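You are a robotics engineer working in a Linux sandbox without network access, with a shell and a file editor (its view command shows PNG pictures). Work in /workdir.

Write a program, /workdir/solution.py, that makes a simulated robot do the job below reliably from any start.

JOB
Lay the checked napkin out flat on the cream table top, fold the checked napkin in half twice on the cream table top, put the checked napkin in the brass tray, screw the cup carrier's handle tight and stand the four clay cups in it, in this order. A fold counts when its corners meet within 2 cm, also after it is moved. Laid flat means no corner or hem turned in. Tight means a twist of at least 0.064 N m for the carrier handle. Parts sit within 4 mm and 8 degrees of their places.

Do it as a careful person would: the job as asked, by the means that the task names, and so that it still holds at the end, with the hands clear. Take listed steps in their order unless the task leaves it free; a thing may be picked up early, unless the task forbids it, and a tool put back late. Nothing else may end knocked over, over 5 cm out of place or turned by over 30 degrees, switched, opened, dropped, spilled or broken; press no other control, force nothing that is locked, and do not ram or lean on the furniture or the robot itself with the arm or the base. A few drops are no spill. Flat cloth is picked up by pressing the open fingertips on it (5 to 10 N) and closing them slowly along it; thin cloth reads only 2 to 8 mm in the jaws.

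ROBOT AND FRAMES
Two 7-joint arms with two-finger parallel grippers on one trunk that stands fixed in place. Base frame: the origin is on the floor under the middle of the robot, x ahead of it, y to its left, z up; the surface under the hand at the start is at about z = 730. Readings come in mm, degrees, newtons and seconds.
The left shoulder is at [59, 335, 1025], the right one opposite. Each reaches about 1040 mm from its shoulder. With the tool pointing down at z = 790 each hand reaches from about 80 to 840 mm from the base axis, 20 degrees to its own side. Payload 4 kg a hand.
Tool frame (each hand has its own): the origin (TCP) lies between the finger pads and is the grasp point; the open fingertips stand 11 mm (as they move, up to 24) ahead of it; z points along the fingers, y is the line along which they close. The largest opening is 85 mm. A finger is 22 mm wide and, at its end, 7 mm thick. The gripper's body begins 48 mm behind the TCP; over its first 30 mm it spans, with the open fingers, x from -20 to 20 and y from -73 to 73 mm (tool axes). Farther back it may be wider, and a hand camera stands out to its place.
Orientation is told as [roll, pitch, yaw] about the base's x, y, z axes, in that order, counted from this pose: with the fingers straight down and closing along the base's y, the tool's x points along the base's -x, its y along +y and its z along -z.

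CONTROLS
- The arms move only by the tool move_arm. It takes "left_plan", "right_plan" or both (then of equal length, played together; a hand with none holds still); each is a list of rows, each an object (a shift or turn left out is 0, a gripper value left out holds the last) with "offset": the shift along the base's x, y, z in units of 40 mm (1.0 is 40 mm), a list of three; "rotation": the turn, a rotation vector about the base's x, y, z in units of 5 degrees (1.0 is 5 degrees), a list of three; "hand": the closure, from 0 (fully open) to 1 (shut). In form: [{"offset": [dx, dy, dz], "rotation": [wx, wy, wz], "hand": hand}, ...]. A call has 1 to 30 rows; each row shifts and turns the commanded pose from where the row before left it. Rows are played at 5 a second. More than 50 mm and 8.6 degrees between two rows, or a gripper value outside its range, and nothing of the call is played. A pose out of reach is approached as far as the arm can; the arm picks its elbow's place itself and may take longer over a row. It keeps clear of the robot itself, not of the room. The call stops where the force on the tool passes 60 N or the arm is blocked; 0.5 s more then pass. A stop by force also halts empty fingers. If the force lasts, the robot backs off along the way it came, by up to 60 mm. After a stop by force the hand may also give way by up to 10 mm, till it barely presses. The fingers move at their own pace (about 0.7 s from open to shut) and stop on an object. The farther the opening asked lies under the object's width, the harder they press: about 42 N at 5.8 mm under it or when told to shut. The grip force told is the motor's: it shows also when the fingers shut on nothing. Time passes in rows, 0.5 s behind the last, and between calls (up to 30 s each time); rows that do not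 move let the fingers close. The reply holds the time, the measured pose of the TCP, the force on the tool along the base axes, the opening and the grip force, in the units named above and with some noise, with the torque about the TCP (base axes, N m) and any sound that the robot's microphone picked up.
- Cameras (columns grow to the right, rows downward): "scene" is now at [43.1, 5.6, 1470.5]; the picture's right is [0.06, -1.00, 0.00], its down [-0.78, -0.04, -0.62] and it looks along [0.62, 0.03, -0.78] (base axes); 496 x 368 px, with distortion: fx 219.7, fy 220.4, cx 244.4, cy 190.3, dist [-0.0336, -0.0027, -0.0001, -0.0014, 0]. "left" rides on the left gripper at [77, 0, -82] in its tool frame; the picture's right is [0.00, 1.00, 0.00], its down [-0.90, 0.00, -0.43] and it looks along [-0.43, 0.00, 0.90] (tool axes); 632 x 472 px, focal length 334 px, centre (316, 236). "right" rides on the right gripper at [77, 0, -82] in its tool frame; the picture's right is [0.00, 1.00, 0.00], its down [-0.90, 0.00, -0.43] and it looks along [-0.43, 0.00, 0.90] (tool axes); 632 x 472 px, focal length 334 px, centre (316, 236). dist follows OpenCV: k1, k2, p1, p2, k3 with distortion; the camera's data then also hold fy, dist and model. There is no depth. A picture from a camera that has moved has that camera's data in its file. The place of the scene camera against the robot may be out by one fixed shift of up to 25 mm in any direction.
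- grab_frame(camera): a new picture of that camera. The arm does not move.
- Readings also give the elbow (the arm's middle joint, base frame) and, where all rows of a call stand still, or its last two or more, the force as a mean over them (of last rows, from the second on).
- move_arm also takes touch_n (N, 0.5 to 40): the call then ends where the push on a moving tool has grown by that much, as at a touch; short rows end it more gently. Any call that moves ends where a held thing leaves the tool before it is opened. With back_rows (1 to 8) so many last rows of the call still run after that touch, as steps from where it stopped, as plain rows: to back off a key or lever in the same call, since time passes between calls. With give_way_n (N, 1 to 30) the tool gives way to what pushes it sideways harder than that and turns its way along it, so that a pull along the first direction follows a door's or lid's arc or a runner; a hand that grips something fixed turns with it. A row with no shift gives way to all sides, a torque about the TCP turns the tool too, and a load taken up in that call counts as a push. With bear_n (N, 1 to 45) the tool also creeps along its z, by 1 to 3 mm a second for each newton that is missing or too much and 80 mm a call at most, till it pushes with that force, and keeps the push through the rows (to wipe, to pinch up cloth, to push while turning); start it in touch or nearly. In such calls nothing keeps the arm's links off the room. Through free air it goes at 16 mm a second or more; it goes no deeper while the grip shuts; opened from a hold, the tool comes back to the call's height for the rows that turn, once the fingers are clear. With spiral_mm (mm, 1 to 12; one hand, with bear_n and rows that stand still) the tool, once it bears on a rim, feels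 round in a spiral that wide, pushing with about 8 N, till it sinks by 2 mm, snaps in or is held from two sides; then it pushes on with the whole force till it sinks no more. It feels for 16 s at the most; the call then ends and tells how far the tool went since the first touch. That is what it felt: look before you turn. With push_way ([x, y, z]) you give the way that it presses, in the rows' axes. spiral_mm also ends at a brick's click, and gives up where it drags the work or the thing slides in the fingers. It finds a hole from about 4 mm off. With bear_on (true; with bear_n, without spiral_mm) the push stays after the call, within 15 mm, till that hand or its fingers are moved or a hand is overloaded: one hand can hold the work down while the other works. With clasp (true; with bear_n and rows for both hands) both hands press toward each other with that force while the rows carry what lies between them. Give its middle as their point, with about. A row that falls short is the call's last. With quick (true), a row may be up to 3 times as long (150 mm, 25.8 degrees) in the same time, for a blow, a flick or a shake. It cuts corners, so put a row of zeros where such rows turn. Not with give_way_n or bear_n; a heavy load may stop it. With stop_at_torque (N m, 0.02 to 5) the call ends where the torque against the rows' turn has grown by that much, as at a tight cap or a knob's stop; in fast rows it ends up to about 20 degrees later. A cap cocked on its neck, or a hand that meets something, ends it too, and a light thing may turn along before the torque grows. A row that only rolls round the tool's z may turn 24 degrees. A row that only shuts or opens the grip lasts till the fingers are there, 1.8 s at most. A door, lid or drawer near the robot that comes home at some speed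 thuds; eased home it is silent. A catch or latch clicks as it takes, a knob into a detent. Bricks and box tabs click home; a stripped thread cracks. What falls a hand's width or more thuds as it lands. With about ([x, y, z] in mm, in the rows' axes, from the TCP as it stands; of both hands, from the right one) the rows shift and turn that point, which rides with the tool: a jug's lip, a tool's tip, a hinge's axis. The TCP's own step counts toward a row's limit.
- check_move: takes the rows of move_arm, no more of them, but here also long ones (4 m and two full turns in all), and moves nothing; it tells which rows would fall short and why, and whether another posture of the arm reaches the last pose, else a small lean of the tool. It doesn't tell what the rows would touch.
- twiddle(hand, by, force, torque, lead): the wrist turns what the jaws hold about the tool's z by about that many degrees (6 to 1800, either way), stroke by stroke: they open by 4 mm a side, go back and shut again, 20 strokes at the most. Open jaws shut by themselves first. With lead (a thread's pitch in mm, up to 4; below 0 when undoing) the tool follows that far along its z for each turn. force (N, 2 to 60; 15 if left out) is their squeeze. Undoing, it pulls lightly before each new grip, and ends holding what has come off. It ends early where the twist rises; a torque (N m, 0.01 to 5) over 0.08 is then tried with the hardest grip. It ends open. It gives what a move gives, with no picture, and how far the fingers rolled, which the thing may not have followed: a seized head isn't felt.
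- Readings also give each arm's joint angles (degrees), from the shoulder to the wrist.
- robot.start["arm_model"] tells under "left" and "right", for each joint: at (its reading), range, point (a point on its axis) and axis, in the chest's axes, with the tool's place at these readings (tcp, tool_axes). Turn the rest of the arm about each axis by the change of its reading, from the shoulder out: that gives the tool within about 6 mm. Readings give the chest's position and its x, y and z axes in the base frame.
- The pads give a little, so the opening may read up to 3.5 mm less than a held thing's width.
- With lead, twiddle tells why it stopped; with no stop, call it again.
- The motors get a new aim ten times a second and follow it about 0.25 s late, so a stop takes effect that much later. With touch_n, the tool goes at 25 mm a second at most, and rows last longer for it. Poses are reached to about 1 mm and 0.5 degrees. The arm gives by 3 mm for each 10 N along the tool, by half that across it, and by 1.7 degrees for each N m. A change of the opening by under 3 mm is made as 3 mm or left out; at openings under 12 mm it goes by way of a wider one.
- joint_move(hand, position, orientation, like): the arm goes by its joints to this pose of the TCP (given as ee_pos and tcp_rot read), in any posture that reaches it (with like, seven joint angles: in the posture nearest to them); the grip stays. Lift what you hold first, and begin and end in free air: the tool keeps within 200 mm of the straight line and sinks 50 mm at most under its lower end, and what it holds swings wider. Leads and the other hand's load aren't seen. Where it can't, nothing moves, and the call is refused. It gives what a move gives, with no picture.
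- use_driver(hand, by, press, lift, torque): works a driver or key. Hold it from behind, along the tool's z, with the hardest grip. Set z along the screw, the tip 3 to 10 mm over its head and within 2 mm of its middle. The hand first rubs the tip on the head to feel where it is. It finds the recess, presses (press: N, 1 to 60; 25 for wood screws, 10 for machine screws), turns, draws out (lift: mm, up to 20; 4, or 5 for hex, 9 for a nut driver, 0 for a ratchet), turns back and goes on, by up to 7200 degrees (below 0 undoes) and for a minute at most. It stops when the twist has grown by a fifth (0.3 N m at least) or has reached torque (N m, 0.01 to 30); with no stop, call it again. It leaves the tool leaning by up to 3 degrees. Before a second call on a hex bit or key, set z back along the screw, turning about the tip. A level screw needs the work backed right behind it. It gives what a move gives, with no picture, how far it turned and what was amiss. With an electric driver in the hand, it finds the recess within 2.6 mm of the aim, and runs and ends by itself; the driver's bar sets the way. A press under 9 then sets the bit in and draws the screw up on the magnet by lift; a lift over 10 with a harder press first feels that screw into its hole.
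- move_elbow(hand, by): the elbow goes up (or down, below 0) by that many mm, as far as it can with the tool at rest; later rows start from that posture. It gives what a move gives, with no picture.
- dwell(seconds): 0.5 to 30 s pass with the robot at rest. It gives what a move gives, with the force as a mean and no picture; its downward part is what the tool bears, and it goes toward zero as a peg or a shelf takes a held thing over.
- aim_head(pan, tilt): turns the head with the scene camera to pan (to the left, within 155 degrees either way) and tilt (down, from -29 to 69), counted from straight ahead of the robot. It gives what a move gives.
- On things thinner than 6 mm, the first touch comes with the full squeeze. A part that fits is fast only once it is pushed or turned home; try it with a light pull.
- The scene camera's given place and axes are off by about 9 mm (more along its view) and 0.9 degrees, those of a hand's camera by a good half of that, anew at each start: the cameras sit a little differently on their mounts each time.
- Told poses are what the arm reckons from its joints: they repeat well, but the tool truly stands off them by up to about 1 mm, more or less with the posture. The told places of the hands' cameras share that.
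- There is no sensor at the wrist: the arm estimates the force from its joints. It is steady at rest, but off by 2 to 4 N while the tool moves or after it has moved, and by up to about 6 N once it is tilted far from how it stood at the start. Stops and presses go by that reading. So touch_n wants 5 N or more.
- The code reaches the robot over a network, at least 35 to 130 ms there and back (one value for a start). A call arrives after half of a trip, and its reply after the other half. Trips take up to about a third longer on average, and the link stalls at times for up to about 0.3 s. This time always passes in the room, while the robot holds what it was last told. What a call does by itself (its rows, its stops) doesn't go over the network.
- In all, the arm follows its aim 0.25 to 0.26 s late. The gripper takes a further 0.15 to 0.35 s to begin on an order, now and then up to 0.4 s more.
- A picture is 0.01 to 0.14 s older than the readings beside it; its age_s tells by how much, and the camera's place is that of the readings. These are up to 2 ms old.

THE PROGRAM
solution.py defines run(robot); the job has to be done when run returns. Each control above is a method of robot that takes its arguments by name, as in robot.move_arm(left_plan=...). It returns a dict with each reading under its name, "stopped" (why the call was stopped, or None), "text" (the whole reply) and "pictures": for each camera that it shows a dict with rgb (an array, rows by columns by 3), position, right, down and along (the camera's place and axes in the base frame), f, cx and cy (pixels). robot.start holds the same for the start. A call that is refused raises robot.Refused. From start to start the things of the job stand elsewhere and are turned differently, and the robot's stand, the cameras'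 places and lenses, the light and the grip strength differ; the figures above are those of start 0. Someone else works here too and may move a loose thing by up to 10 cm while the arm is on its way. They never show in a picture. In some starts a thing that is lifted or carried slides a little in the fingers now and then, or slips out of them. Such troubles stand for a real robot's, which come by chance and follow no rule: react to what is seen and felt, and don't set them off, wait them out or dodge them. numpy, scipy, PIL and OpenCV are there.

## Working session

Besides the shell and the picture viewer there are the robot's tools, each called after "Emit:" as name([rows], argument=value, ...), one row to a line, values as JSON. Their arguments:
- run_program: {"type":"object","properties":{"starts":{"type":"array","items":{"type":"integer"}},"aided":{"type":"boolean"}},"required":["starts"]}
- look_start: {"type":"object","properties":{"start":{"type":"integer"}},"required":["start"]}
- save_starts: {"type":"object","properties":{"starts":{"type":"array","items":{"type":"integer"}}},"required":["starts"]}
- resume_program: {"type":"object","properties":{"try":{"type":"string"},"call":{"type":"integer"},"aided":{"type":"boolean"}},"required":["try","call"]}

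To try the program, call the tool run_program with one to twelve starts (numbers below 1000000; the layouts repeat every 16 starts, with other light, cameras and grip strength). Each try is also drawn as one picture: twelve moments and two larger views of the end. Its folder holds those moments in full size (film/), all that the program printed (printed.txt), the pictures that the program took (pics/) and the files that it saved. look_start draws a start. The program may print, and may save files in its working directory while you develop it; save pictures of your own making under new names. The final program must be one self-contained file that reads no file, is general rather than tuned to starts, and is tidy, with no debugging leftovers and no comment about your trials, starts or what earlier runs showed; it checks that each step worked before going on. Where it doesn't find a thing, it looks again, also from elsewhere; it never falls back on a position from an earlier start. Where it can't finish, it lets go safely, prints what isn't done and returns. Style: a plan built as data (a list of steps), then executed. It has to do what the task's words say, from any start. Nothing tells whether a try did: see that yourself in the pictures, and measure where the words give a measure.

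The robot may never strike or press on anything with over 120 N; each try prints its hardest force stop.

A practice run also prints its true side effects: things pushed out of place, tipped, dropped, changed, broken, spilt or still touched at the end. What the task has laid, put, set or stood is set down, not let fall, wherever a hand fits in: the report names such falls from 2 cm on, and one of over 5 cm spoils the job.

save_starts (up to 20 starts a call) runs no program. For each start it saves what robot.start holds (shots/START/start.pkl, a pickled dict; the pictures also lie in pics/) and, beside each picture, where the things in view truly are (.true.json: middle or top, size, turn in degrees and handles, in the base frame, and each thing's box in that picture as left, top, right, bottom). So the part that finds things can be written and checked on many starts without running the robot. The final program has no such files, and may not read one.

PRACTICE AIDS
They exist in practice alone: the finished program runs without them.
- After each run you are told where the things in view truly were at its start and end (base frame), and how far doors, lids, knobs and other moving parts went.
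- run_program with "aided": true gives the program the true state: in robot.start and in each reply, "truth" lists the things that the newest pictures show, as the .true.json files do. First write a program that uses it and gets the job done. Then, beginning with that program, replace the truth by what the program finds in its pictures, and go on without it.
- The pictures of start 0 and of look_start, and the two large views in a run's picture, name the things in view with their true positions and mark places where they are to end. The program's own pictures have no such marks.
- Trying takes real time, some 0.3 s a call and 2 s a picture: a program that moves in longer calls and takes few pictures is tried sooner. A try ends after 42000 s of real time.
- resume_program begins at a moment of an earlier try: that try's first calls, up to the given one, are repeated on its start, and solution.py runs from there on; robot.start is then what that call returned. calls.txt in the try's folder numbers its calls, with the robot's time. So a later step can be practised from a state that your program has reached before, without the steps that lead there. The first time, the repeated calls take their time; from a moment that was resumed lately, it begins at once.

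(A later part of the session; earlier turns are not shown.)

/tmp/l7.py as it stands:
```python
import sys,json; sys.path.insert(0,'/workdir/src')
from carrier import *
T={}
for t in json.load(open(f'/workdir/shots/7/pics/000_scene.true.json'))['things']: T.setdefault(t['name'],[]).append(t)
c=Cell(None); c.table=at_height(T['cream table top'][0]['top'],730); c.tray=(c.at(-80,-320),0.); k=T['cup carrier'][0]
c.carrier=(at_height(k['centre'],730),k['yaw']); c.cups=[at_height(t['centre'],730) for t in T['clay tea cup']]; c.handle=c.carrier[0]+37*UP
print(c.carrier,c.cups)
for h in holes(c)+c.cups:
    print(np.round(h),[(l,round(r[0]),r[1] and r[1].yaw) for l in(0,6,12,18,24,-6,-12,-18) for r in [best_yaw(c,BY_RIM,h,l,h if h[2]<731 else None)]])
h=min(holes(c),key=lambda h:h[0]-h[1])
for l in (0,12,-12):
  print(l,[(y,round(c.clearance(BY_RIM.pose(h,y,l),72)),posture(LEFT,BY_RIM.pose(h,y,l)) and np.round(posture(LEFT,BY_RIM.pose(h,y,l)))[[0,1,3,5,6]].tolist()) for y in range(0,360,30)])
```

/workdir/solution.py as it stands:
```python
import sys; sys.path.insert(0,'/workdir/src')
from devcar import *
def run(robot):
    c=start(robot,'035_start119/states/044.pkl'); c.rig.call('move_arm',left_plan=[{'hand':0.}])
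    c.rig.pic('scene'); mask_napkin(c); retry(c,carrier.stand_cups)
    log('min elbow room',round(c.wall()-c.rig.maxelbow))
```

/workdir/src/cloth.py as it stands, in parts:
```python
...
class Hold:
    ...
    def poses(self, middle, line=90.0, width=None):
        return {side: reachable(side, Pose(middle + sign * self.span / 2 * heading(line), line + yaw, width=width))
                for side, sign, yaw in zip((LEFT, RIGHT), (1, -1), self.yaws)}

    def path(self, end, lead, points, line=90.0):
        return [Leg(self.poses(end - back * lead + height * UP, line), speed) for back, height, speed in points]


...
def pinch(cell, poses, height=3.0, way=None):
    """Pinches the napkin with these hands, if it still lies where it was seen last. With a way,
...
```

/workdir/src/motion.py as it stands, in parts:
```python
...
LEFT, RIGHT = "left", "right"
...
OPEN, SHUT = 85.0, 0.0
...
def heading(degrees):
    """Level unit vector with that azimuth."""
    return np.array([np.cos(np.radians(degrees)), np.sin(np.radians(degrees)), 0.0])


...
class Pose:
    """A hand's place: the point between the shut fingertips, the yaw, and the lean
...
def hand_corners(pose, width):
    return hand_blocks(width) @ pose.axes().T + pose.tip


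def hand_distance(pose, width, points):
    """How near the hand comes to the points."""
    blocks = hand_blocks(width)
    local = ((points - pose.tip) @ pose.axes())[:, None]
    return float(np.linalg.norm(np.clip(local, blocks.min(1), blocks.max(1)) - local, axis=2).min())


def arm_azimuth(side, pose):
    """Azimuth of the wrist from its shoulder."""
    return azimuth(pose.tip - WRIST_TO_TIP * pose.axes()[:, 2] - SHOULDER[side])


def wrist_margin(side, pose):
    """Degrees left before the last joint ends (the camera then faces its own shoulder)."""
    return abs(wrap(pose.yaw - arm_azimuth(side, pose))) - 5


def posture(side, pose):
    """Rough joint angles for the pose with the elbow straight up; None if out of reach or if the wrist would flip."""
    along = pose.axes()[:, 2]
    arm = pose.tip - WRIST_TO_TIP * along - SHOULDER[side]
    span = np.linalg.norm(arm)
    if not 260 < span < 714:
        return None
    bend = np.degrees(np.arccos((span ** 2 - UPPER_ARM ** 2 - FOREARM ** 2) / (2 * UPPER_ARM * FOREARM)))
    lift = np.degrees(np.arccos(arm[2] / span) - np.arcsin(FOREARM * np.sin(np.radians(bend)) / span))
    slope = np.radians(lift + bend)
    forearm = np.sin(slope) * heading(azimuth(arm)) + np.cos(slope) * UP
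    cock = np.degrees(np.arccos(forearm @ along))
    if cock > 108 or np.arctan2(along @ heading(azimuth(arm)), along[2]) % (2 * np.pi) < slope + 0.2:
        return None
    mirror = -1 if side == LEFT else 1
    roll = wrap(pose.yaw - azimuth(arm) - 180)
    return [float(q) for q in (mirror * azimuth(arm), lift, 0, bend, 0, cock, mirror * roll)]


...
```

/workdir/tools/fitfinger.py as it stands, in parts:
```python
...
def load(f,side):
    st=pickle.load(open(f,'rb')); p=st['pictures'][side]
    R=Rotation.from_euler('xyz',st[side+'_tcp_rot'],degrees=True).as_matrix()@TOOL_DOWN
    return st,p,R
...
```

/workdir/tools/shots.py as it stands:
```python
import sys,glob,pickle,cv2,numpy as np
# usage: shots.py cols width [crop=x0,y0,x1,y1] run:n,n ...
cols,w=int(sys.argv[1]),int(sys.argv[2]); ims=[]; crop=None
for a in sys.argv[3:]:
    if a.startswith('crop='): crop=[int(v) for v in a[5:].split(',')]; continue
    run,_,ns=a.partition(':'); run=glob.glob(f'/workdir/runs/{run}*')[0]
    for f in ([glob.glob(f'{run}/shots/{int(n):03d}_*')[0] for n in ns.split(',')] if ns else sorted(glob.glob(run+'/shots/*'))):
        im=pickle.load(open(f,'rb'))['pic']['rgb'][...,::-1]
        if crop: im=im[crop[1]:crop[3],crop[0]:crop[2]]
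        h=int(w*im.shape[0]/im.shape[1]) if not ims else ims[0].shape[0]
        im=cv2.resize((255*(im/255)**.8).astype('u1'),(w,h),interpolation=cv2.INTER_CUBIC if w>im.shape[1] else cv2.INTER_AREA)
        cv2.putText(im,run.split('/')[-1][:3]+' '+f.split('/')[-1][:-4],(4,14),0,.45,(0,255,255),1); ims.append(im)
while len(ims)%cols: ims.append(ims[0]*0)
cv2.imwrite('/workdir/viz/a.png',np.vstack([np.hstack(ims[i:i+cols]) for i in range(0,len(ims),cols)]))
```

```bash
cd /workdir; cat src/dev2.py; python3 /tmp/l7.py; cat tools/kin.py
```

```text
"""Development rig: logs calls, saves pictures with truth."""
import json, os, time, pickle
import numpy as np
from motion import *
def startno(): return int(os.getcwd().split('start')[-1].split('_')[0])
class DevRig(Rig):
    def __init__(s,robot):
        super().__init__(robot); s.n=0; s.maxelbow=0; s.tw=[]; s.truth={}; s.t0=time.time(); s.take(robot.start)
        if 'left_ee_pos' not in s.reading: s.call('dwell',seconds=0.5)
    def take(s,r):
        by={}
        for t in r.get('truth') or []: by.setdefault(t['name'],[]).append(t)
        s.truth.update(by)
    def call(s,control,**k):
        r=super().call(control,**k); s.n+=1; s.take(r)
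        if s.n>4: s.maxelbow=max(s.maxelbow,s.reading['left_elbow'][1])
        if control=='twiddle': s.tw.append(round(r['fingers rolled']))
        if r.get('stopped') and 'as was asked' not in r['stopped'] and 'torque asked' not in r['stopped']: print('  stopped:',r['stopped'][:150])
        for cam,p in r.get('pictures',{}).items():
            os.makedirs('shots',exist_ok=True)
            pickle.dump({'pic':p,'cam':cam,'truth':r.get('truth'),'reading':{k:v for k,v in s.reading.items() if k not in('pictures','text','truth','arm_model')}},open(f'shots/{s.n:03d}_{cam}.pkl','wb'))
        return r
    def move(s,*legs,**k):
        st=super().move(*legs,**k)
        off=max(np.linalg.norm(s.pose(a).tip-g.tip) for a,g in legs[-1].goals.items())
        if st and 'left the tool' in st: print('  SLIP at',[np.round(s.pose(a).tip).tolist() for a in legs[-1].goals],s.n)
        elif off>10 and not k: print('  SHORT by',round(off),[l[:300] for l in s.reading['text'].split('\n') if not l.startswith(('left_','right_','chest','head','time_s','truth'))][:3],[np.round(s.pose(a).tip).tolist() for a in(LEFT,RIGHT)],s.reading['left_joint angles'])
        return st
    def pic(s,cam): return s.call('grab_frame',camera=cam)['pictures'][cam]
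    def thing(s,name): return s.truth[name][0]
    def corners(s): return np.array(s.thing('checked napkin')['own_corners'])
    def show(s,tag,arms=(LEFT,RIGHT),nap=True):
        o=f"[{s.n}] t={s.reading['time_s']} rt={time.time()-s.t0:.0f} {tag}:"
        for a in arms:
            p=s.pose(a); r=s.reading
            o+=f" {a[0].upper()}{np.round(p.tip).astype(int).tolist()} y{p.yaw:.0f} l{np.linalg.norm(p.lean):.0f} w{r[a+'_width']} F{np.round(r[a+'_wrist_force']).astype(int).tolist()} j3={r[a+'_joint angles'][2]:.0f} ey={r[a+'_elbow'][1]:.0f}"
        if nap: o+=f" nap{s.corners().astype(int).tolist()} {s.thing('checked napkin')['lies_open']}"
        print(o.replace(', ',','))
(array([359., 347., 730.]), -115.0) [array([578., 462., 730.]), array([513., 384., 730.]), array([532., 265., 730.]), array([452., 502., 730.])]
[380. 290. 739.] [(0, 5, 160), (6, 10, 160), (12, 11, 160), (18, 11, 150), (24, 11, 150), (-6, 10, 250), (-12, 9, 240), (-18, 8, 240)]
[416. 368. 739.] [(0, 5, 160), (6, 9, 150), (12, 10, 150), (18, 12, 190), (24, 11, 190), (-6, 8, 60), (-12, 7, 330), (-18, 6, 330)]
[338. 404. 739.] [(0, 5, 160), (6, 9, 240), (12, 10, 240), (18, -100, 0), (24, -100, 0), (-6, 10, 150), (-12, -100, 0), (-18, -100, 0)]
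[302. 326. 739.] [(0, -100, 0), (6, -100, 0), (12, -100, 0), (18, -100, 0), (24, 0, 80), (-6, -100, 0), (-12, -100, 0), (-18, -100, 0)]
[578. 462. 730.] [(0, 12, 130), (6, 12, 130), (12, 11, 140), (18, 11, 140), (24, 10, 150), (-6, 7, 210), (-12, 12, 220), (-18, 11, 220)]
[513. 384. 730.] [(0, 14, 190), (6, 13, 190), (12, 12, 190), (18, 12, 190), (24, 11, 190), (-6, 13, 190), (-12, 12, 190), (-18, 11, 220)]
[532. 265. 730.] [(0, 14, 170), (6, 13, 170), (12, 12, 170), (18, 12, 170), (24, 11, 170), (-6, 13, 170), (-12, 12, 170), (-18, 11, 200)]
[452. 502. 730.] [(0, -100, 0), (6, -100, 0), (12, -100, 0), (18, 2, 90), (24, 9, 90), (-6, -100, 0), (-12, -100, 0), (-18, -100, 0)]
0 [(0, 0, [-14.0, 25.0, 135.0, 20.0, -166.0]), (30, 0, [-14.0, 25.0, 135.0, 20.0, 164.0]), (60, 5, [-14.0, 25.0, 135.0, 20.0, 134.0]), (90, 0, [-14.0, 25.0, 135.0, 20.0, 104.0]), (120, 0, [-14.0, 25.0, 135.0, 20.0, 74.0]), (150, 5, [-14.0, 25.0, 135.0, 20.0, 44.0]), (180, 0, [-14.0, 25.0, 135.0, 20.0, 14.0]), (210, 0, [-14.0, 25.0, 135.0, 20.0, -16.0]), (240, 5, [-14.0, 25.0, 135.0, 20.0, -46.0]), (270, 0, [-14.0, 25.0, 135.0, 20.0, -76.0]), (300, 0, [-14.0, 25.0, 135.0, 20.0, -106.0]), (330, 5, [-14.0, 25.0, 135.0, 20.0, -136.0])]
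12 [(0, 0, None), (30, 0, None), (60, 0, None), (90, 0, [-1.0, 26.0, 137.0, 21.0, 91.0]), (120, 0, [-2.0, 28.0, 131.0, 29.0, 62.0]), (150, 0, [-6.0, 30.0, 126.0, 34.0, 36.0]), (180, 0, [-11.0, 31.0, 124.0, 37.0, 11.0]), (210, 0, [-17.0, 31.0, 124.0, 37.0, -13.0]), (240, 12, [-22.0, 30.0, 127.0, 34.0, -38.0]), (270, 4, [-26.0, 28.0, 131.0, 28.0, -64.0]), (300, 7, [-27.0, 26.0, 137.0, 20.0, -93.0]), (330, 10, None)]
-12 [(0, 0, [-11.0, 31.0, 124.0, 37.0, -169.0]), (30, 0, [-17.0, 31.0, 124.0, 37.0, 167.0]), (60, 12, [-22.0, 30.0, 127.0, 34.0, 142.0]), (90, 0, [-26.0, 28.0, 131.0, 28.0, 116.0]), (120, 0, [-27.0, 26.0, 137.0, 20.0, 87.0]), (150, 12, None), (180, 0, None), (210, 0, None), (240, 0, None), (270, 0, [-1.0, 26.0, 137.0, 21.0, -89.0]), (300, 0, [-2.0, 28.0, 131.0, 29.0, -118.0]), (330, 0, [-6.0, 30.0, 126.0, 34.0, -144.0])]
import sys,pickle; sys.path.insert(0,'/workdir/src')
from motion import *
def fk(m,q):
    R=np.eye(3); t=np.zeros(3); ax=[];pt=[]
    for a,p,q0,qq in zip(m['axis'],m['point'],m['at'],q):
        a=R@unit(a); p=R@np.array(p)+t; ax.append(a); pt.append(p)
        S=Rotation.from_rotvec(a*(qq-q0),degrees=True).as_matrix()
        R=S@R; t=S@(t-p)+p
    tcp=R@np.array(m['tcp'])+t
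    return tcp,R@np.array(m['tool_axes']).T,np.array(ax),np.array(pt)
def follow(m,q,rows,w=np.ones(7),sub=2):
    q=np.array(q,float); p,R,_,_=fk(m,q)
    for r in rows:
        for _ in range(sub):
            p=p+np.array(r['offset'])*40/sub; R=Rotation.from_rotvec(np.array(r['rotation'])*5/sub,degrees=True).as_matrix()@R
            for it in range(3):
                c,C,ax,pt=fk(m,q)
                J=np.vstack([np.cross(ax,c-pt).T/1000,ax.T])
                e=np.r_[(p-c)/1000,Rotation.from_matrix(R@C.T).as_rotvec()]
                q+=np.degrees(w*(J.T@np.linalg.solve((J*w)@J.T+1e-6*np.eye(6),e)))
    return q
if __name__=='__main__':
    for s in (3,22):
        st=pickle.load(open(f'shots/{s}/start.pkl','rb'))
        class Rb: start=st
        rig=Rig(Rb)
        rows=rig.rows([Leg({LEFT:Pose(np.array([450,200,1050.]),90)})],True)[LEFT]
        m=st['arm_model']['left']
        for w in (np.ones(7),np.array([1,1,1,1,.5,.5,.5]),np.array([1,1,1,1,1,1,.2])):
            q=follow(m,m['at'],rows,w); print(s,np.round(m['at']),np.round(q),np.round(fk(m,q)[3][3]))
```

```bash
cd /workdir; ls runs/034_start5 runs/033_start5; for r in 030 032 033 034; do echo "== $r"; cat runs/${r}_start5/printed.txt | cut -c1-260; done; cat runs/034_start5/solution.py 2>/dev/null
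```

```text
runs/033_start5:
calls.txt
film
film.png
pics
printed.txt
shots
solution.py

runs/034_start5:
calls.txt
film
film.png
pics
printed.txt
shots
solution.py
== 030
{'op': 24,'f': 7}
  before [[176,-76,9],[170,-84,1],[-169,-83,1],[-159,-85,5]]
  [6] rt126 pinched z2 w2.4/2.1 [[166,-75,7],[161,-83,1],[-159,-87,1],[-149,-88,5]] 
  [11] rt258 hang z196 w2.4/2.1 [[10,-79,31],[0,-85,33],[-12,-87,32],[-18,-90,47]] 34
  [13] rt363 laid z8 w2.4/2.1 [[-156,-81,1],[-158,-84,4],[-158,-89,4],[-148,-92,7]] 15
  [15] rt381 released z59 w22.4/22.0 [[-157,-81,1],[-159,-84,4],[-159,-89,4],[-149,-92,7]] 15
[17] t=168 rt=389 nap 0.25 sides[165,166,171,171] blunt[2,3,2,5] box[172,175] | 0.26 [[-217,-126,1],[-219,-129,4],[-219,-134,4],[-209,-137,7]] gaps[5,5,9,11,13,15]
== 032
{'op': 36,'ins': 5,'lean': 6}
  before [[-160,-79,1],[-162,-82,4],[-162,-87,4],[-152,-90,7]]
  [6] rt111 pinched z3 w2.4/3.1 [[-151,-87,1],[-146,-95,5],[-144,-100,4],[-133,-102,7]] 24
  [11] rt283 hang z190 w2.1/2.8 [[3,-84,31],[-5,-96,42],[-6,-104,48],[-13,-105,59]] 38
  [14] rt428 released z60 w22.0/22.0 [[-148,-89,2],[-141,-98,4],[-139,-106,3],[-129,-107,6]] 26
== 033
{'op': 26,'ins': 17,'lean': 0}
  before [[-148,-80,1],[-150,-83,4],[-150,-88,4],[-140,-91,7]]
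  [6] rt176 pinched z3 w3.1/5.6 [[-145,-80,1],[-146,-82,6],[-144,-86,5],[-133,-89,7]] 16
  [11] rt244 hang z190 w2.8/3.1 [[4,-83,29],[-3,-85,35],[-4,-88,46],[-9,-90,59]] 33
  [14] rt323 released z60 w21.7/22.0 [[-153,-82,3],[-150,-84,8],[-143,-88,4],[-131,-90,7]] 24
== 034
{'op': 30,'ins': 4,'lean': 16}
  before [[-161,-79,1],[-163,-82,4],[-163,-87,4],[-153,-90,7]]
  [6] rt51 pinched z3 w2.1/3.1 [[-158,-82,1],[-156,-86,6],[-155,-91,5],[-143,-94,7]] 20
  [11] rt134 hang z190 w2.1/2.4 [[7,-85,29],[1,-93,35],[-11,-97,37],[-16,-99,49]] 34
  [14] rt200 released z60 w22.0/22.4 [[-150,-87,1],[-148,-92,5],[-149,-97,5],[-137,-99,8]] 19
import sys; sys.path.insert(0,'/workdir/src')
from exp2 import *
V=[dict(op=36,ins=5,lean=6),dict(op=26,ins=17,lean=0),dict(op=30,ins=4,lean=16)]
def run(robot):
    c=start(robot,'028_start5/states/057.pkl'); d=c.rig; v=V[(runno()-32)%len(V)]; log(v)
    _,right,left,_=find_napkin(c.look(RIGHT),c.table,734).quadrangle(); across=unit(left-right); inside=v['ins']*np.cross(UP,across)
    left,right=left-13*across+inside,right+15*across+inside
    hold=Hold(apart(left,right),(180,0)); line=azimuth(left-right); mid=(left+right)/2
    log('  before',r0(d.corners()-mid))
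    do_pinch(c,{s:p.but(lean=v['lean']*np.cross(UP,across)) for s,p in hold.poses(mid,line,v['op']).items()},7,6); d.pic(RIGHT); phase(c,'pinched')
    d.move(Leg(hold.poses(at_height(mid-[20,0,0],780),line),speed=200)); d.pic(RIGHT); d.pic(LEFT)
    end=at_height([c.table[0]-60,lane(c)+70],730); lead=heading(0); hang,drag,nudge=160,70,18
    d.reach(Leg(hold.poses(at_height(mid-[80,0,0],890),line),speed=200),*hold.path(end,lead,[(hang+drag,hang+30,240)])); phase(c,'hang')
    d.reach(*hold.path(end,lead,[(hang+drag,hang,100),(.75*hang,.72*hang,200),(45,30,200),(0,8,110)]))
    d.reach(Leg(hold.poses(end+8*UP,90,22),rows=2),Leg(hold.poses(end+8*UP),rows=2),Leg(hold.poses(end+60*UP))); phase(c,'released',RIGHT)
```

```bash
cd /workdir; for r in 027_start4 028_start5 028_start0 026_start3 026_start7; do echo "== $r"; cat runs/$r/printed.txt | cut -c1-260; done
```

```text
== 027_start4
[0] t=0 rt=1 done calibrate
[8] t=21 rt=49 done survey
[14] t=32 rt=80 done park_tray
[16] t=36 rt=89 nap 0.16 sides[84,210,102,202] blunt[18,2,11,9] box[107,219] | 0.17 [[10,71,1],[-97,16,1],[-122,-124,1],[-17,-50,13]] gaps[104,120,125,129,142,235]
   pinch l[-9,63] y203 l0 w2.0 f31 r[-62,-111] y131 l0 w2.0 f6
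   laid 1 span 326
[27] t=64 rt=417 nap 0.41 sides[122,433,215,258] blunt[17,35,17,0] box[193,405] | 0.43 [[54,66,6],[-149,-37,1],[-17,-343,1],[-23,-173,0]] gaps[170,185,228,251,333,415]
   pinch l[-131,-45] y156 l0 w2.4 f3 r[-11,-321] y253 l0 w2.0 f31
  SHORT by 7 
   laid -1 span 296
[37] t=88 rt=570 nap 0.94 sides[315,329,329,322] blunt[1,5,3,4] box[329,329] | 0.95 [[32,63,9],[-300,43,2],[-291,-285,11],[34,-269,1]] gaps[326,328,332,333,457,475]
   pinch l[18,49] y228 l0 w2.9 f5 r[20,-254] y135 l12 w1.5 f31
  SHORT by 7 
   laid 1 span 295
[47] t=114 rt=707 nap 0.96 sides[325,326,325,334] blunt[3,8,2,3] box[328,334] | 0.97 [[52,44,9],[-280,39,2],[-275,-299,6],[48,-285,1]] gaps[323,329,332,338,461,474]
[47] t=114 rt=707 done lay_flat
   pinch l[-116,31] y271 l0 w6.4 f30 r[-110,-280] y271 l0 w6.4 f31
[56] t=134 rt=781 nap 0.49 sides[337,161,331,166] blunt[10,1,2,2] box[340,169] | 0.51 [[49,-163,12],[44,-155,6],[-295,-153,1],[-285,-165,3]] gaps[11,16,329,334,339,344]
[56] t=134 rt=781 done fold_first
   pinch l[-122,-12] y270 l0 w2.4 f12 r[-123,-151] y90 l0 w2.9 f12
  SHORT by 7 
[64] t=157 rt=918 nap 0.26 sides[175,172,169,174] blunt[11,1,8,2] box[176,177] | 0.27 [[-203,-133,1],[-208,-118,4],[-221,-111,4],[-210,-125,7]] gaps[8,12,15,16,18,29]
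[64] t=157 rt=918 done fold_second
[70] t=170 rt=935 done fetch_tray
[72] t=174 rt=941 nap 0.26 sides[175,173,167,174] blunt[12,1,8,2] box[176,177] | 0.27 [[-203,-133,1],[-208,-118,4],[-221,-111,4],[-210,-125,7]] gaps[8,12,15,16,18,29]
   pinch l[-67,32] y270 l0 w3.3 f31 r[-67,-117] y90 l0 w5.9 f5
[80] t=202 rt=1119 nap 0.24 sides[154,173,157,177] blunt[12,1,6,1] box[159,181] | 0.25 [[-39,-376,5],[-42,-361,8],[-52,-351,8],[-41,-366,10]] gaps[5,11,14,16,19,28]
[80] t=202 rt=1119 done put_in_tray
[86] t=212 rt=1155 done return_tray
== 028_start5
[0] t=0 rt=1 done calibrate
[8] t=22 rt=54 done survey
[14] t=34 rt=84 done park_tray
[16] t=37 rt=95 nap 0.18 sides[118,174,94,221] blunt[24,6,4,7] box[128,226] | 0.19 [[5,90,1],[-97,51,0],[-159,-85,1],[-6,-12,1]] gaps[103,109,111,149,170,240]
   pinch l[-15,88] y166 l12 w2.1 f34 r[-90,-81] y117 l0 w2.8 f4
   laid 1 span 327
[27] t=66 rt=375 nap 0.41 sides[97,407,217,254] blunt[13,23,18,2] box[187,392] | 0.42 [[48,66,1],[-140,-32,1],[-11,-335,1],[-38,-235,1]] gaps[104,212,227,313,329,405]
   pinch l[-122,-38] y156 l0 w1.8 f34 r[-6,-311] y255 l0 w2.4 f4
   laid -1 span 295
[37] t=94 rt=626 nap 0.93 sides[316,327,323,323] blunt[1,4,6,0] box[325,334] | 0.93 [[28,57,6],[-298,43,7],[-293,-286,9],[31,-266,1]] gaps[323,325,326,329,451,470]
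   pinch l[14,46] y221 l0 w2.4 f5 r[16,-249] y137 l0 w1.8 f33
   laid 1 span 296
[47] t=120 rt=902 nap 0.95 sides[320,325,324,334] blunt[2,1,1,2] box[329,335] | 0.96 [[53,42,9],[-276,42,8],[-276,-294,6],[55,-286,3]] gaps[328,329,331,336,466,470]
[47] t=120 rt=902 done lay_flat
   shift right -0.1
   shift left 0.0
   pinch l[-107,35] y270 l0 w5.9 f33 r[-107,-277] y270 l0 w2.1 f34
[57] t=142 rt=1090 nap 0.49 sides[338,165,334,163] blunt[4,8,2,7] box[341,167] | 0.5 [[47,-153,9],[41,-161,1],[-298,-160,1],[-288,-162,5]] gaps[11,13,329,335,339,345]
[57] t=142 rt=1090 done fold_first
   shift right 0.6
   shift left 0.1
   pinch l[-130,-7] y270 l0 w2.4 f34 r[-129,-147] y90 l0 w2.4 f34
[66] t=163 rt=1270 nap 0.25 sides[176,164,164,168] blunt[9,1,0,5] box[176,171] | 0.26 [[-209,-125,1],[-216,-120,5],[-220,-119,6],[-201,-130,8]] gaps[4,9,12,13,18,22]
[66] t=163 rt=1270 done fold_second
[72] t=176 rt=1304 done fetch_tray
[74] t=180 rt=1315 nap 0.25 sides[176,164,164,168] blunt[9,0,0,5] box[176,172] | 0.26 [[-209,-125,1],[-216,-120,5],[-220,-119,6],[-201,-130,8]] gaps[4,9,12,13,18,22]
   shift right 0.1
   shift left -0.7
   pinch l[-65,27] y270 l0 w2.8 f32 r[-65,-113] y90 l0 w3.5 f10
[83] t=208 rt=1776 nap 0.25 sides[182,164,158,178] blunt[28,0,4,1] box[181,182] | 0.26 [[-145,-327,9],[-125,-350,7],[-122,-351,7],[-105,-364,9]] gaps[3,21,24,31,33,54]
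[83] t=208 rt=1776 done put_in_tray
== 028_start0
[0] t=0 rt=1 done calibrate
[10] t=25 rt=61 done survey
[16] t=36 rt=90 done park_tray
[18] t=40 rt=100 nap 0.17 sides[106,189,101,231] blunt[26,2,16,6] box[117,229] | 0.18 [[44,86,1],[-23,-6,0],[18,-152,1],[90,-10,1]] gaps[106,113,114,152,159,239]
  SHORT by 139 ['left hand out of reach, approached as far as the arm can: row 7 (row 7: the arm would meet the other arm; short by 30.0 mm and 6.0 degrees)', "left joints allow a turn about the tool's z of: [260.0, -110.0]", "right joints allow a turn about t
   pinch l[30,70] y230 l24 w29.4 f0 r[66,-120] y149 l14 w30.4 f0
Taking the napkin again: the left hand fell short of [748.0, 80.0, 790.0].
[22] t=47 rt=116 nap 0.17 sides[105,190,102,228] blunt[25,1,16,7] box[117,230] | 0.18 [[44,86,1],[-23,-6,0],[18,-152,1],[90,-10,1]] gaps[106,113,114,152,159,239]
  SHORT by 140 ['left hand out of reach, approached as far as the arm can: row 7 (row 7: the arm would meet the other arm; short by 33.0 mm and 6.0 degrees)', "left joints allow a turn about the tool's z of: [260.0, -110.0]", "right joints allow a turn about t
   pinch l[30,70] y230 l24 w30.1 f0 r[66,-120] y149 l14 w30.1 f0
Taking the napkin again: the left hand fell short of [748.0, 80.0, 790.0].
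[26] t=53 rt=134 nap 0.17 sides[104,187,101,229] blunt[24,1,14,7] box[117,229] | 0.18 [[44,86,1],[-23,-6,0],[18,-152,1],[90,-10,1]] gaps[106,113,114,152,159,239]
  SHORT by 136 ['left hand out of reach, approached as far as the arm can: row 7 (row 7: the arm would meet the other arm; short by 28.0 mm and 5.0 degrees)', "left joints allow a turn about the tool's z of: [260.0, -100.0]", "right joints allow a turn about t
   pinch l[30,70] y229 l24 w30.7 f0 r[66,-120] y149 l14 w30.4 f0
Taking the napkin again: the left hand fell short of [748.0, 80.0, 790.0].
[30] t=60 rt=149 nap 0.17 sides[105,188,101,229] blunt[25,2,15,7] box[117,229] | 0.18 [[44,86,1],[-23,-6,0],[18,-152,1],[90,-10,1]] gaps[106,113,114,152,159,239]
  SHORT by 132 ['left hand out of reach, approached as far as the arm can: row 7 (row 7: the arm would meet the other arm; short by 19.0 mm and 4.0 degrees)', "left joints allow a turn about the tool's z of: [260.0, -100.0]", "right joints allow a turn about t
   pinch l[31,69] y230 l24 w30.1 f0 r[66,-120] y150 l12 w29.4 f0
Taking the napkin again: the left hand fell short of [749.0, 79.0, 790.0].
[34] t=67 rt=166 nap 0.17 sides[105,189,101,230] blunt[26,2,15,7] box[117,229] | 0.18 [[44,86,1],[-23,-6,0],[18,-152,1],[90,-10,1]] gaps[106,113,114,152,159,239]
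TROUBLE in lay_flat the napkin does not lie flat
== 026_start3
[0] t=0 rt=1 done calibrate
[6] t=20 rt=45 done survey
[12] t=32 rt=77 done park_tray
[14] t=35 rt=86 nap 0.17 sides[96,210,103,182] blunt[6,8,19,2] | 0.17 [[-57,101,2],[-81,-10,0],[-62,-134,1],[-27,15,0]]
   pinch l[-67,85] y239 l0 w2.0 f32 r[-6,-82] y158 l0 w2.8 f11
   laid 1 span 347
[24] t=64 rt=385 nap 0.57 sides[224,392,276,210] blunt[55,10,5,29] | 0.57 [[52,62,7],[-221,-117,1],[-2,-259,2],[-49,-236,1]]
   pinch l[35,53] y38 l0 w2.0 f32 r[-201,-117] y177 l0 w2.0 f5
   laid -1 span 296
[36] t=97 rt=549 nap 0.92 sides[331,329,317,315] blunt[1,6,27,22] | 0.93 [[-286,46,8],[-302,-283,5],[31,-292,1],[-11,5,1]]
   pinch l[-288,-267] y224 l0 w2.5 f4 r[16,-275] y314 l0 w2.8 f6
   laid -1 span 295
[45] t=125 rt=842 nap 0.93 sides[315,330,325,320] blunt[3,5,4,4] | 0.93 [[30,68,8],[-298,42,7],[-294,-277,13],[28,-265,1]]
   pinch l[17,53] y225 l0 w2.0 f32 r[13,-250] y135 l0 w1.7 f3
   laid 1 span 295
[54] t=151 rt=1032 nap 0.96 sides[332,320,324,335] blunt[5,0,3,5] | 0.96 [[49,45,13],[-280,37,8],[-281,-296,4],[54,-283,1]]
TROUBLE in lay_flat the napkin does not lie flat
== 026_start7
[0] t=0 rt=1 done calibrate
[6] t=20 rt=44 done survey
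[12] t=32 rt=79 done park_tray
[14] t=36 rt=89 nap 0.19 sides[107,214,112,231] blunt[26,19,22,5] | 0.2 [[21,129,1],[-51,33,0],[-21,-117,1],[56,45,1]]
   pinch l[11,113] y227 l12 w2.9 f5 r[32,-101] y136 l0 w2.3 f5
   laid 1 span 432
[24] t=67 rt=388 nap 0.53 sides[97,374,317,322] blunt[18,2,12,5] | 0.54 [[44,130,6],[-186,-101,1],[3,-324,9],[-106,-143,1]]
   pinch l[38,114] y51 l0 w2.1 f30 r[-164,-102] y182 l0 w1.6 f30
   laid -1 span 294
[33] t=91 rt=485 nap 0.91 sides[329,332,312,306] blunt[4,9,3,1] | 0.91 [[-292,46,11],[-296,-285,3],[32,-297,1],[16,34,2]]
   pinch l[6,18] y229 l0 w2.9 f6 r[19,-285] y135 l12 w2.1 f30
  SHORT by 7 
   laid 1 span 294
[42] t=116 rt=751 nap 0.95 sides[322,319,328,336] blunt[1,0,2,4] | 0.96 [[-281,68,2],[-281,-270,3],[46,-277,5],[50,51,5]]
   pinch l[-265,52] y132 l0 w2.3 f6 r[-264,-258] y225 l0 w1.6 f30
   laid -1 span 294
[51] t=140 rt=982 nap 0.93 sides[326,331,320,315] blunt[1,6,1,1] | 0.93 [[-292,47,7],[-295,-281,8],[27,-299,1],[30,37,4]]
TROUBLE in lay_flat the napkin does not lie flat
```

```bash
cd /workdir; ls runs/030_start5/shots runs/034_start5/shots; cat runs/030_start5/solution.py; python3 - <<'E'
import pickle,glob
f=sorted(glob.glob('/workdir/runs/034_start5/shots/*'))[-1]
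d=pickle.load(open(f,'rb'))
print([t for t in d['truth'] if 'napkin' in t['name']])
E
python3 tools/shots.py 3 520 034
```

```text
runs/030_start5/shots:
001_right.pkl
005_right.pkl
006_scene.pkl
008_right.pkl
009_left.pkl
011_scene.pkl
013_scene.pkl
015_right.pkl
017_right.pkl

runs/034_start5/shots:
001_right.pkl
005_right.pkl
006_scene.pkl
008_right.pkl
009_left.pkl
011_scene.pkl
014_right.pkl
import sys; sys.path.insert(0,'/workdir/src')
from exp2 import *
V=[dict(op=38,f=7),dict(op=24,f=7),dict(op=38,f=15),dict(op=56,f=7)]
def run(robot):
    c=start(robot,'028_start5/states/057.pkl'); d=c.rig; v=V[(runno()-29)%len(V)]; log(v)
    c.napkin=find_napkin(c.look(RIGHT),c.table,732)
    left,right=strip_points(c); hold=Hold(apart(left,right),(180,0)); line=azimuth(left-right); mid=(left+right)/2
    log('  before',r0(d.corners()-mid))
    do_pinch(c,hold.poses(mid,line,v['op']),v['f']); d.pic(RIGHT); phase(c,'pinched')
    d.reach(Leg(hold.poses(at_height(mid,770),line),speed=200)); d.pic(RIGHT); d.pic(LEFT)
    end=at_height([c.table[0]-60,lane(c)+70],730); lead=heading(0); hang,drag,nudge=165,70,18
    d.reach(Leg(hold.poses(at_height(mid,890),line),speed=200),*hold.path(end,lead,[(hang+drag,hang+30,240)])); phase(c,'hang')
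    d.reach(*hold.path(end,lead,[(hang+drag,hang,100),(.75*hang,.72*hang,200),(45,30,200),(0,7,110)])); phase(c,'laid')
    d.reach(Leg(hold.poses(end+7*UP,90,22),rows=2),Leg(hold.poses(end+7*UP),rows=2),Leg(hold.poses(end+60*UP))); phase(c,'released',RIGHT)
    cloth.see_napkin(c,end-[83,0,0],340)
[{'name': 'checked napkin', 'centre': [538.0, -39.0, 734.0], 'corners': [[622.0, -113.0, 748.0], [615.0, 51.0, 739.0], [455.0, 43.0, 738.0], [459.0, -129.0, 735.0]], 'top_z': 749.0, 'own_corners': [[458.0, -119.0, 731.0], [460.0, -124.0, 735.0], [459.0, -129.0, 735.0], [471.0, -131.0, 738.0]], 'lies_open': 0.26}]
```

View /workdir/viz/a.png

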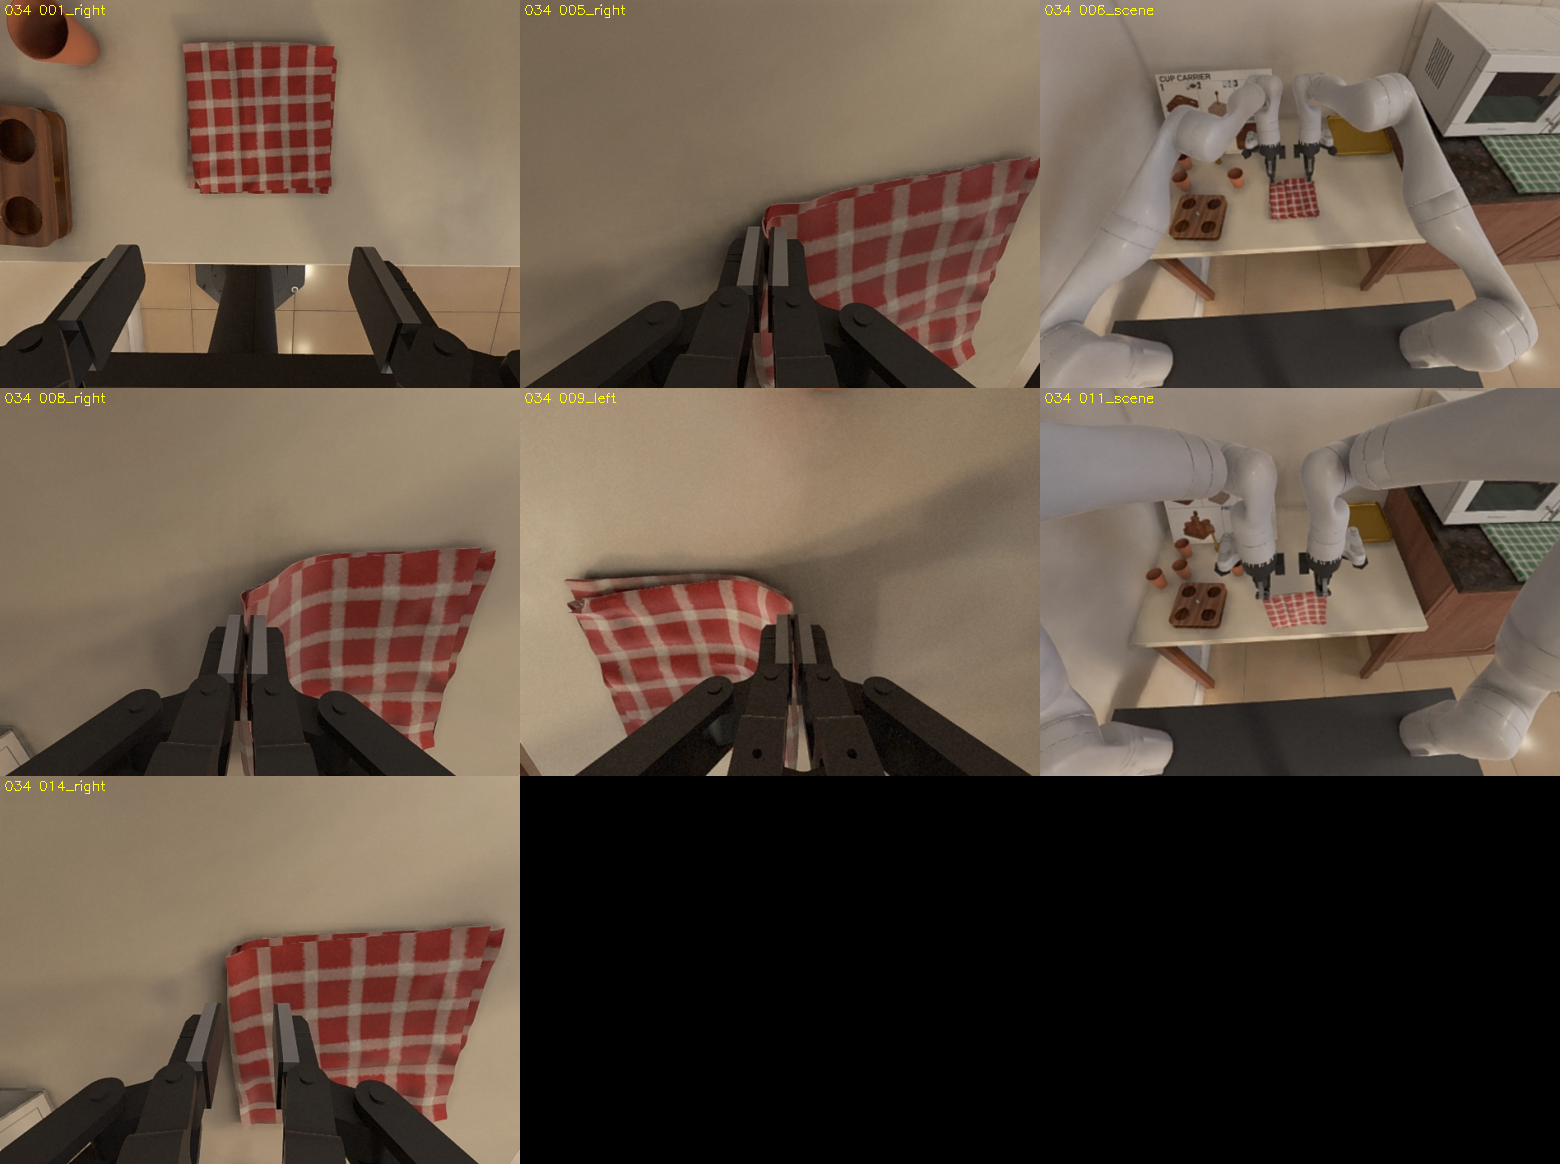

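```bash
cd /workdir
python3 - <<'E'
import re
def sub(path,a,b,n=1):
    s=open(path).read(); assert s.count(a)>=1,(path,a); open(path,'w').write(s.replace(a,b,n))
m='src/motion.py'
sub(m,'260 < span < 714','250 < span < 714')
sub(m,'''def arm_azimuth(side, pose):''','''def hands_apart(poses):
    """How near two hands, with their jaws half open, come to each other."""
    corners = hand_corners(poses[RIGHT], OPEN / 2)
    return hand_distance(poses[LEFT], OPEN / 2, np.linspace(corners[:, ::2], corners[:, 1::2], 8).reshape(-1, 3))


def arm_azimuth(side, pose):''')
s=open(m).read(); s=re.sub(r'def wrist_margin.*?\n\n\n','',s,flags=re.S); open(m,'w').write(s)
E
grep -n wrist_margin src/*.py; python3 - <<'E'
import sys; sys.path.insert(0,'/workdir/src')
from cloth import *
P=lambda x,y,yaw,l:Pose(np.array([x,y,790.]),yaw,l*heading(yaw))
T=np.array([720,10])
print('fail',hands_apart({LEFT:P(750,80,230,-24),RIGHT:P(786,-110,149,-14)}),hands_apart({LEFT:P(750,80,230,24),RIGHT:P(786,-110,149,-14)}))
for sp in (143,130,120): print('ok',hands_apart({LEFT:P(600,0,270,0),RIGHT:P(600,-sp,90,0)}))
print('ok 028_5',hands_apart({LEFT:P(-15,88,166,12),RIGHT:P(-90,-81,117,0)}),hands_apart({LEFT:P(-15,88,166,-12),RIGHT:P(-90,-81,117,0)}))
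print('ok 027_4',hands_apart({LEFT:P(-9,63,203,0),RIGHT:P(-62,-111,131,0)}))
E
grep -n "fell short\|other arm" runs/028_start0/calls.txt | head -3; sed -n 1,30p runs/028_start0/calls.txt | cut -c1-200
```

```text
fail 0.0 76.58433528943051
ok 27.0
ok 14.0
ok 4.0
ok 028_5 54.655105468471774 54.706393834986876
ok 027_4 50.17696996925045
1 9.8 s joint_move
2 18.2 s joint_move
3 19.2 s move_arm
4 19.2 s grab_frame
5 21.1 s move_arm
6 21.2 s grab_frame
7 22.8 s move_arm
8 22.8 s grab_frame
9 24.9 s move_arm
10 24.9 s grab_frame
11 26.2 s move_arm
12 26.3 s grab_frame
13 30.1 s move_arm
14 30.1 s grab_frame
15 32.5 s move_arm
16 36.1 s move_arm
17 39.7 s move_arm
18 39.8 s grab_frame
19 42.3 s move_arm
20 44.2 s move_arm
21 46.7 s move_arm
22 46.8 s grab_frame
23 49.3 s move_arm
24 51.2 s move_arm
25 53.3 s move_arm
26 53.4 s grab_frame
27 55.9 s move_arm
28 57.8 s move_arm
29 60.0 s move_arm
30 60.1 s grab_frame
```

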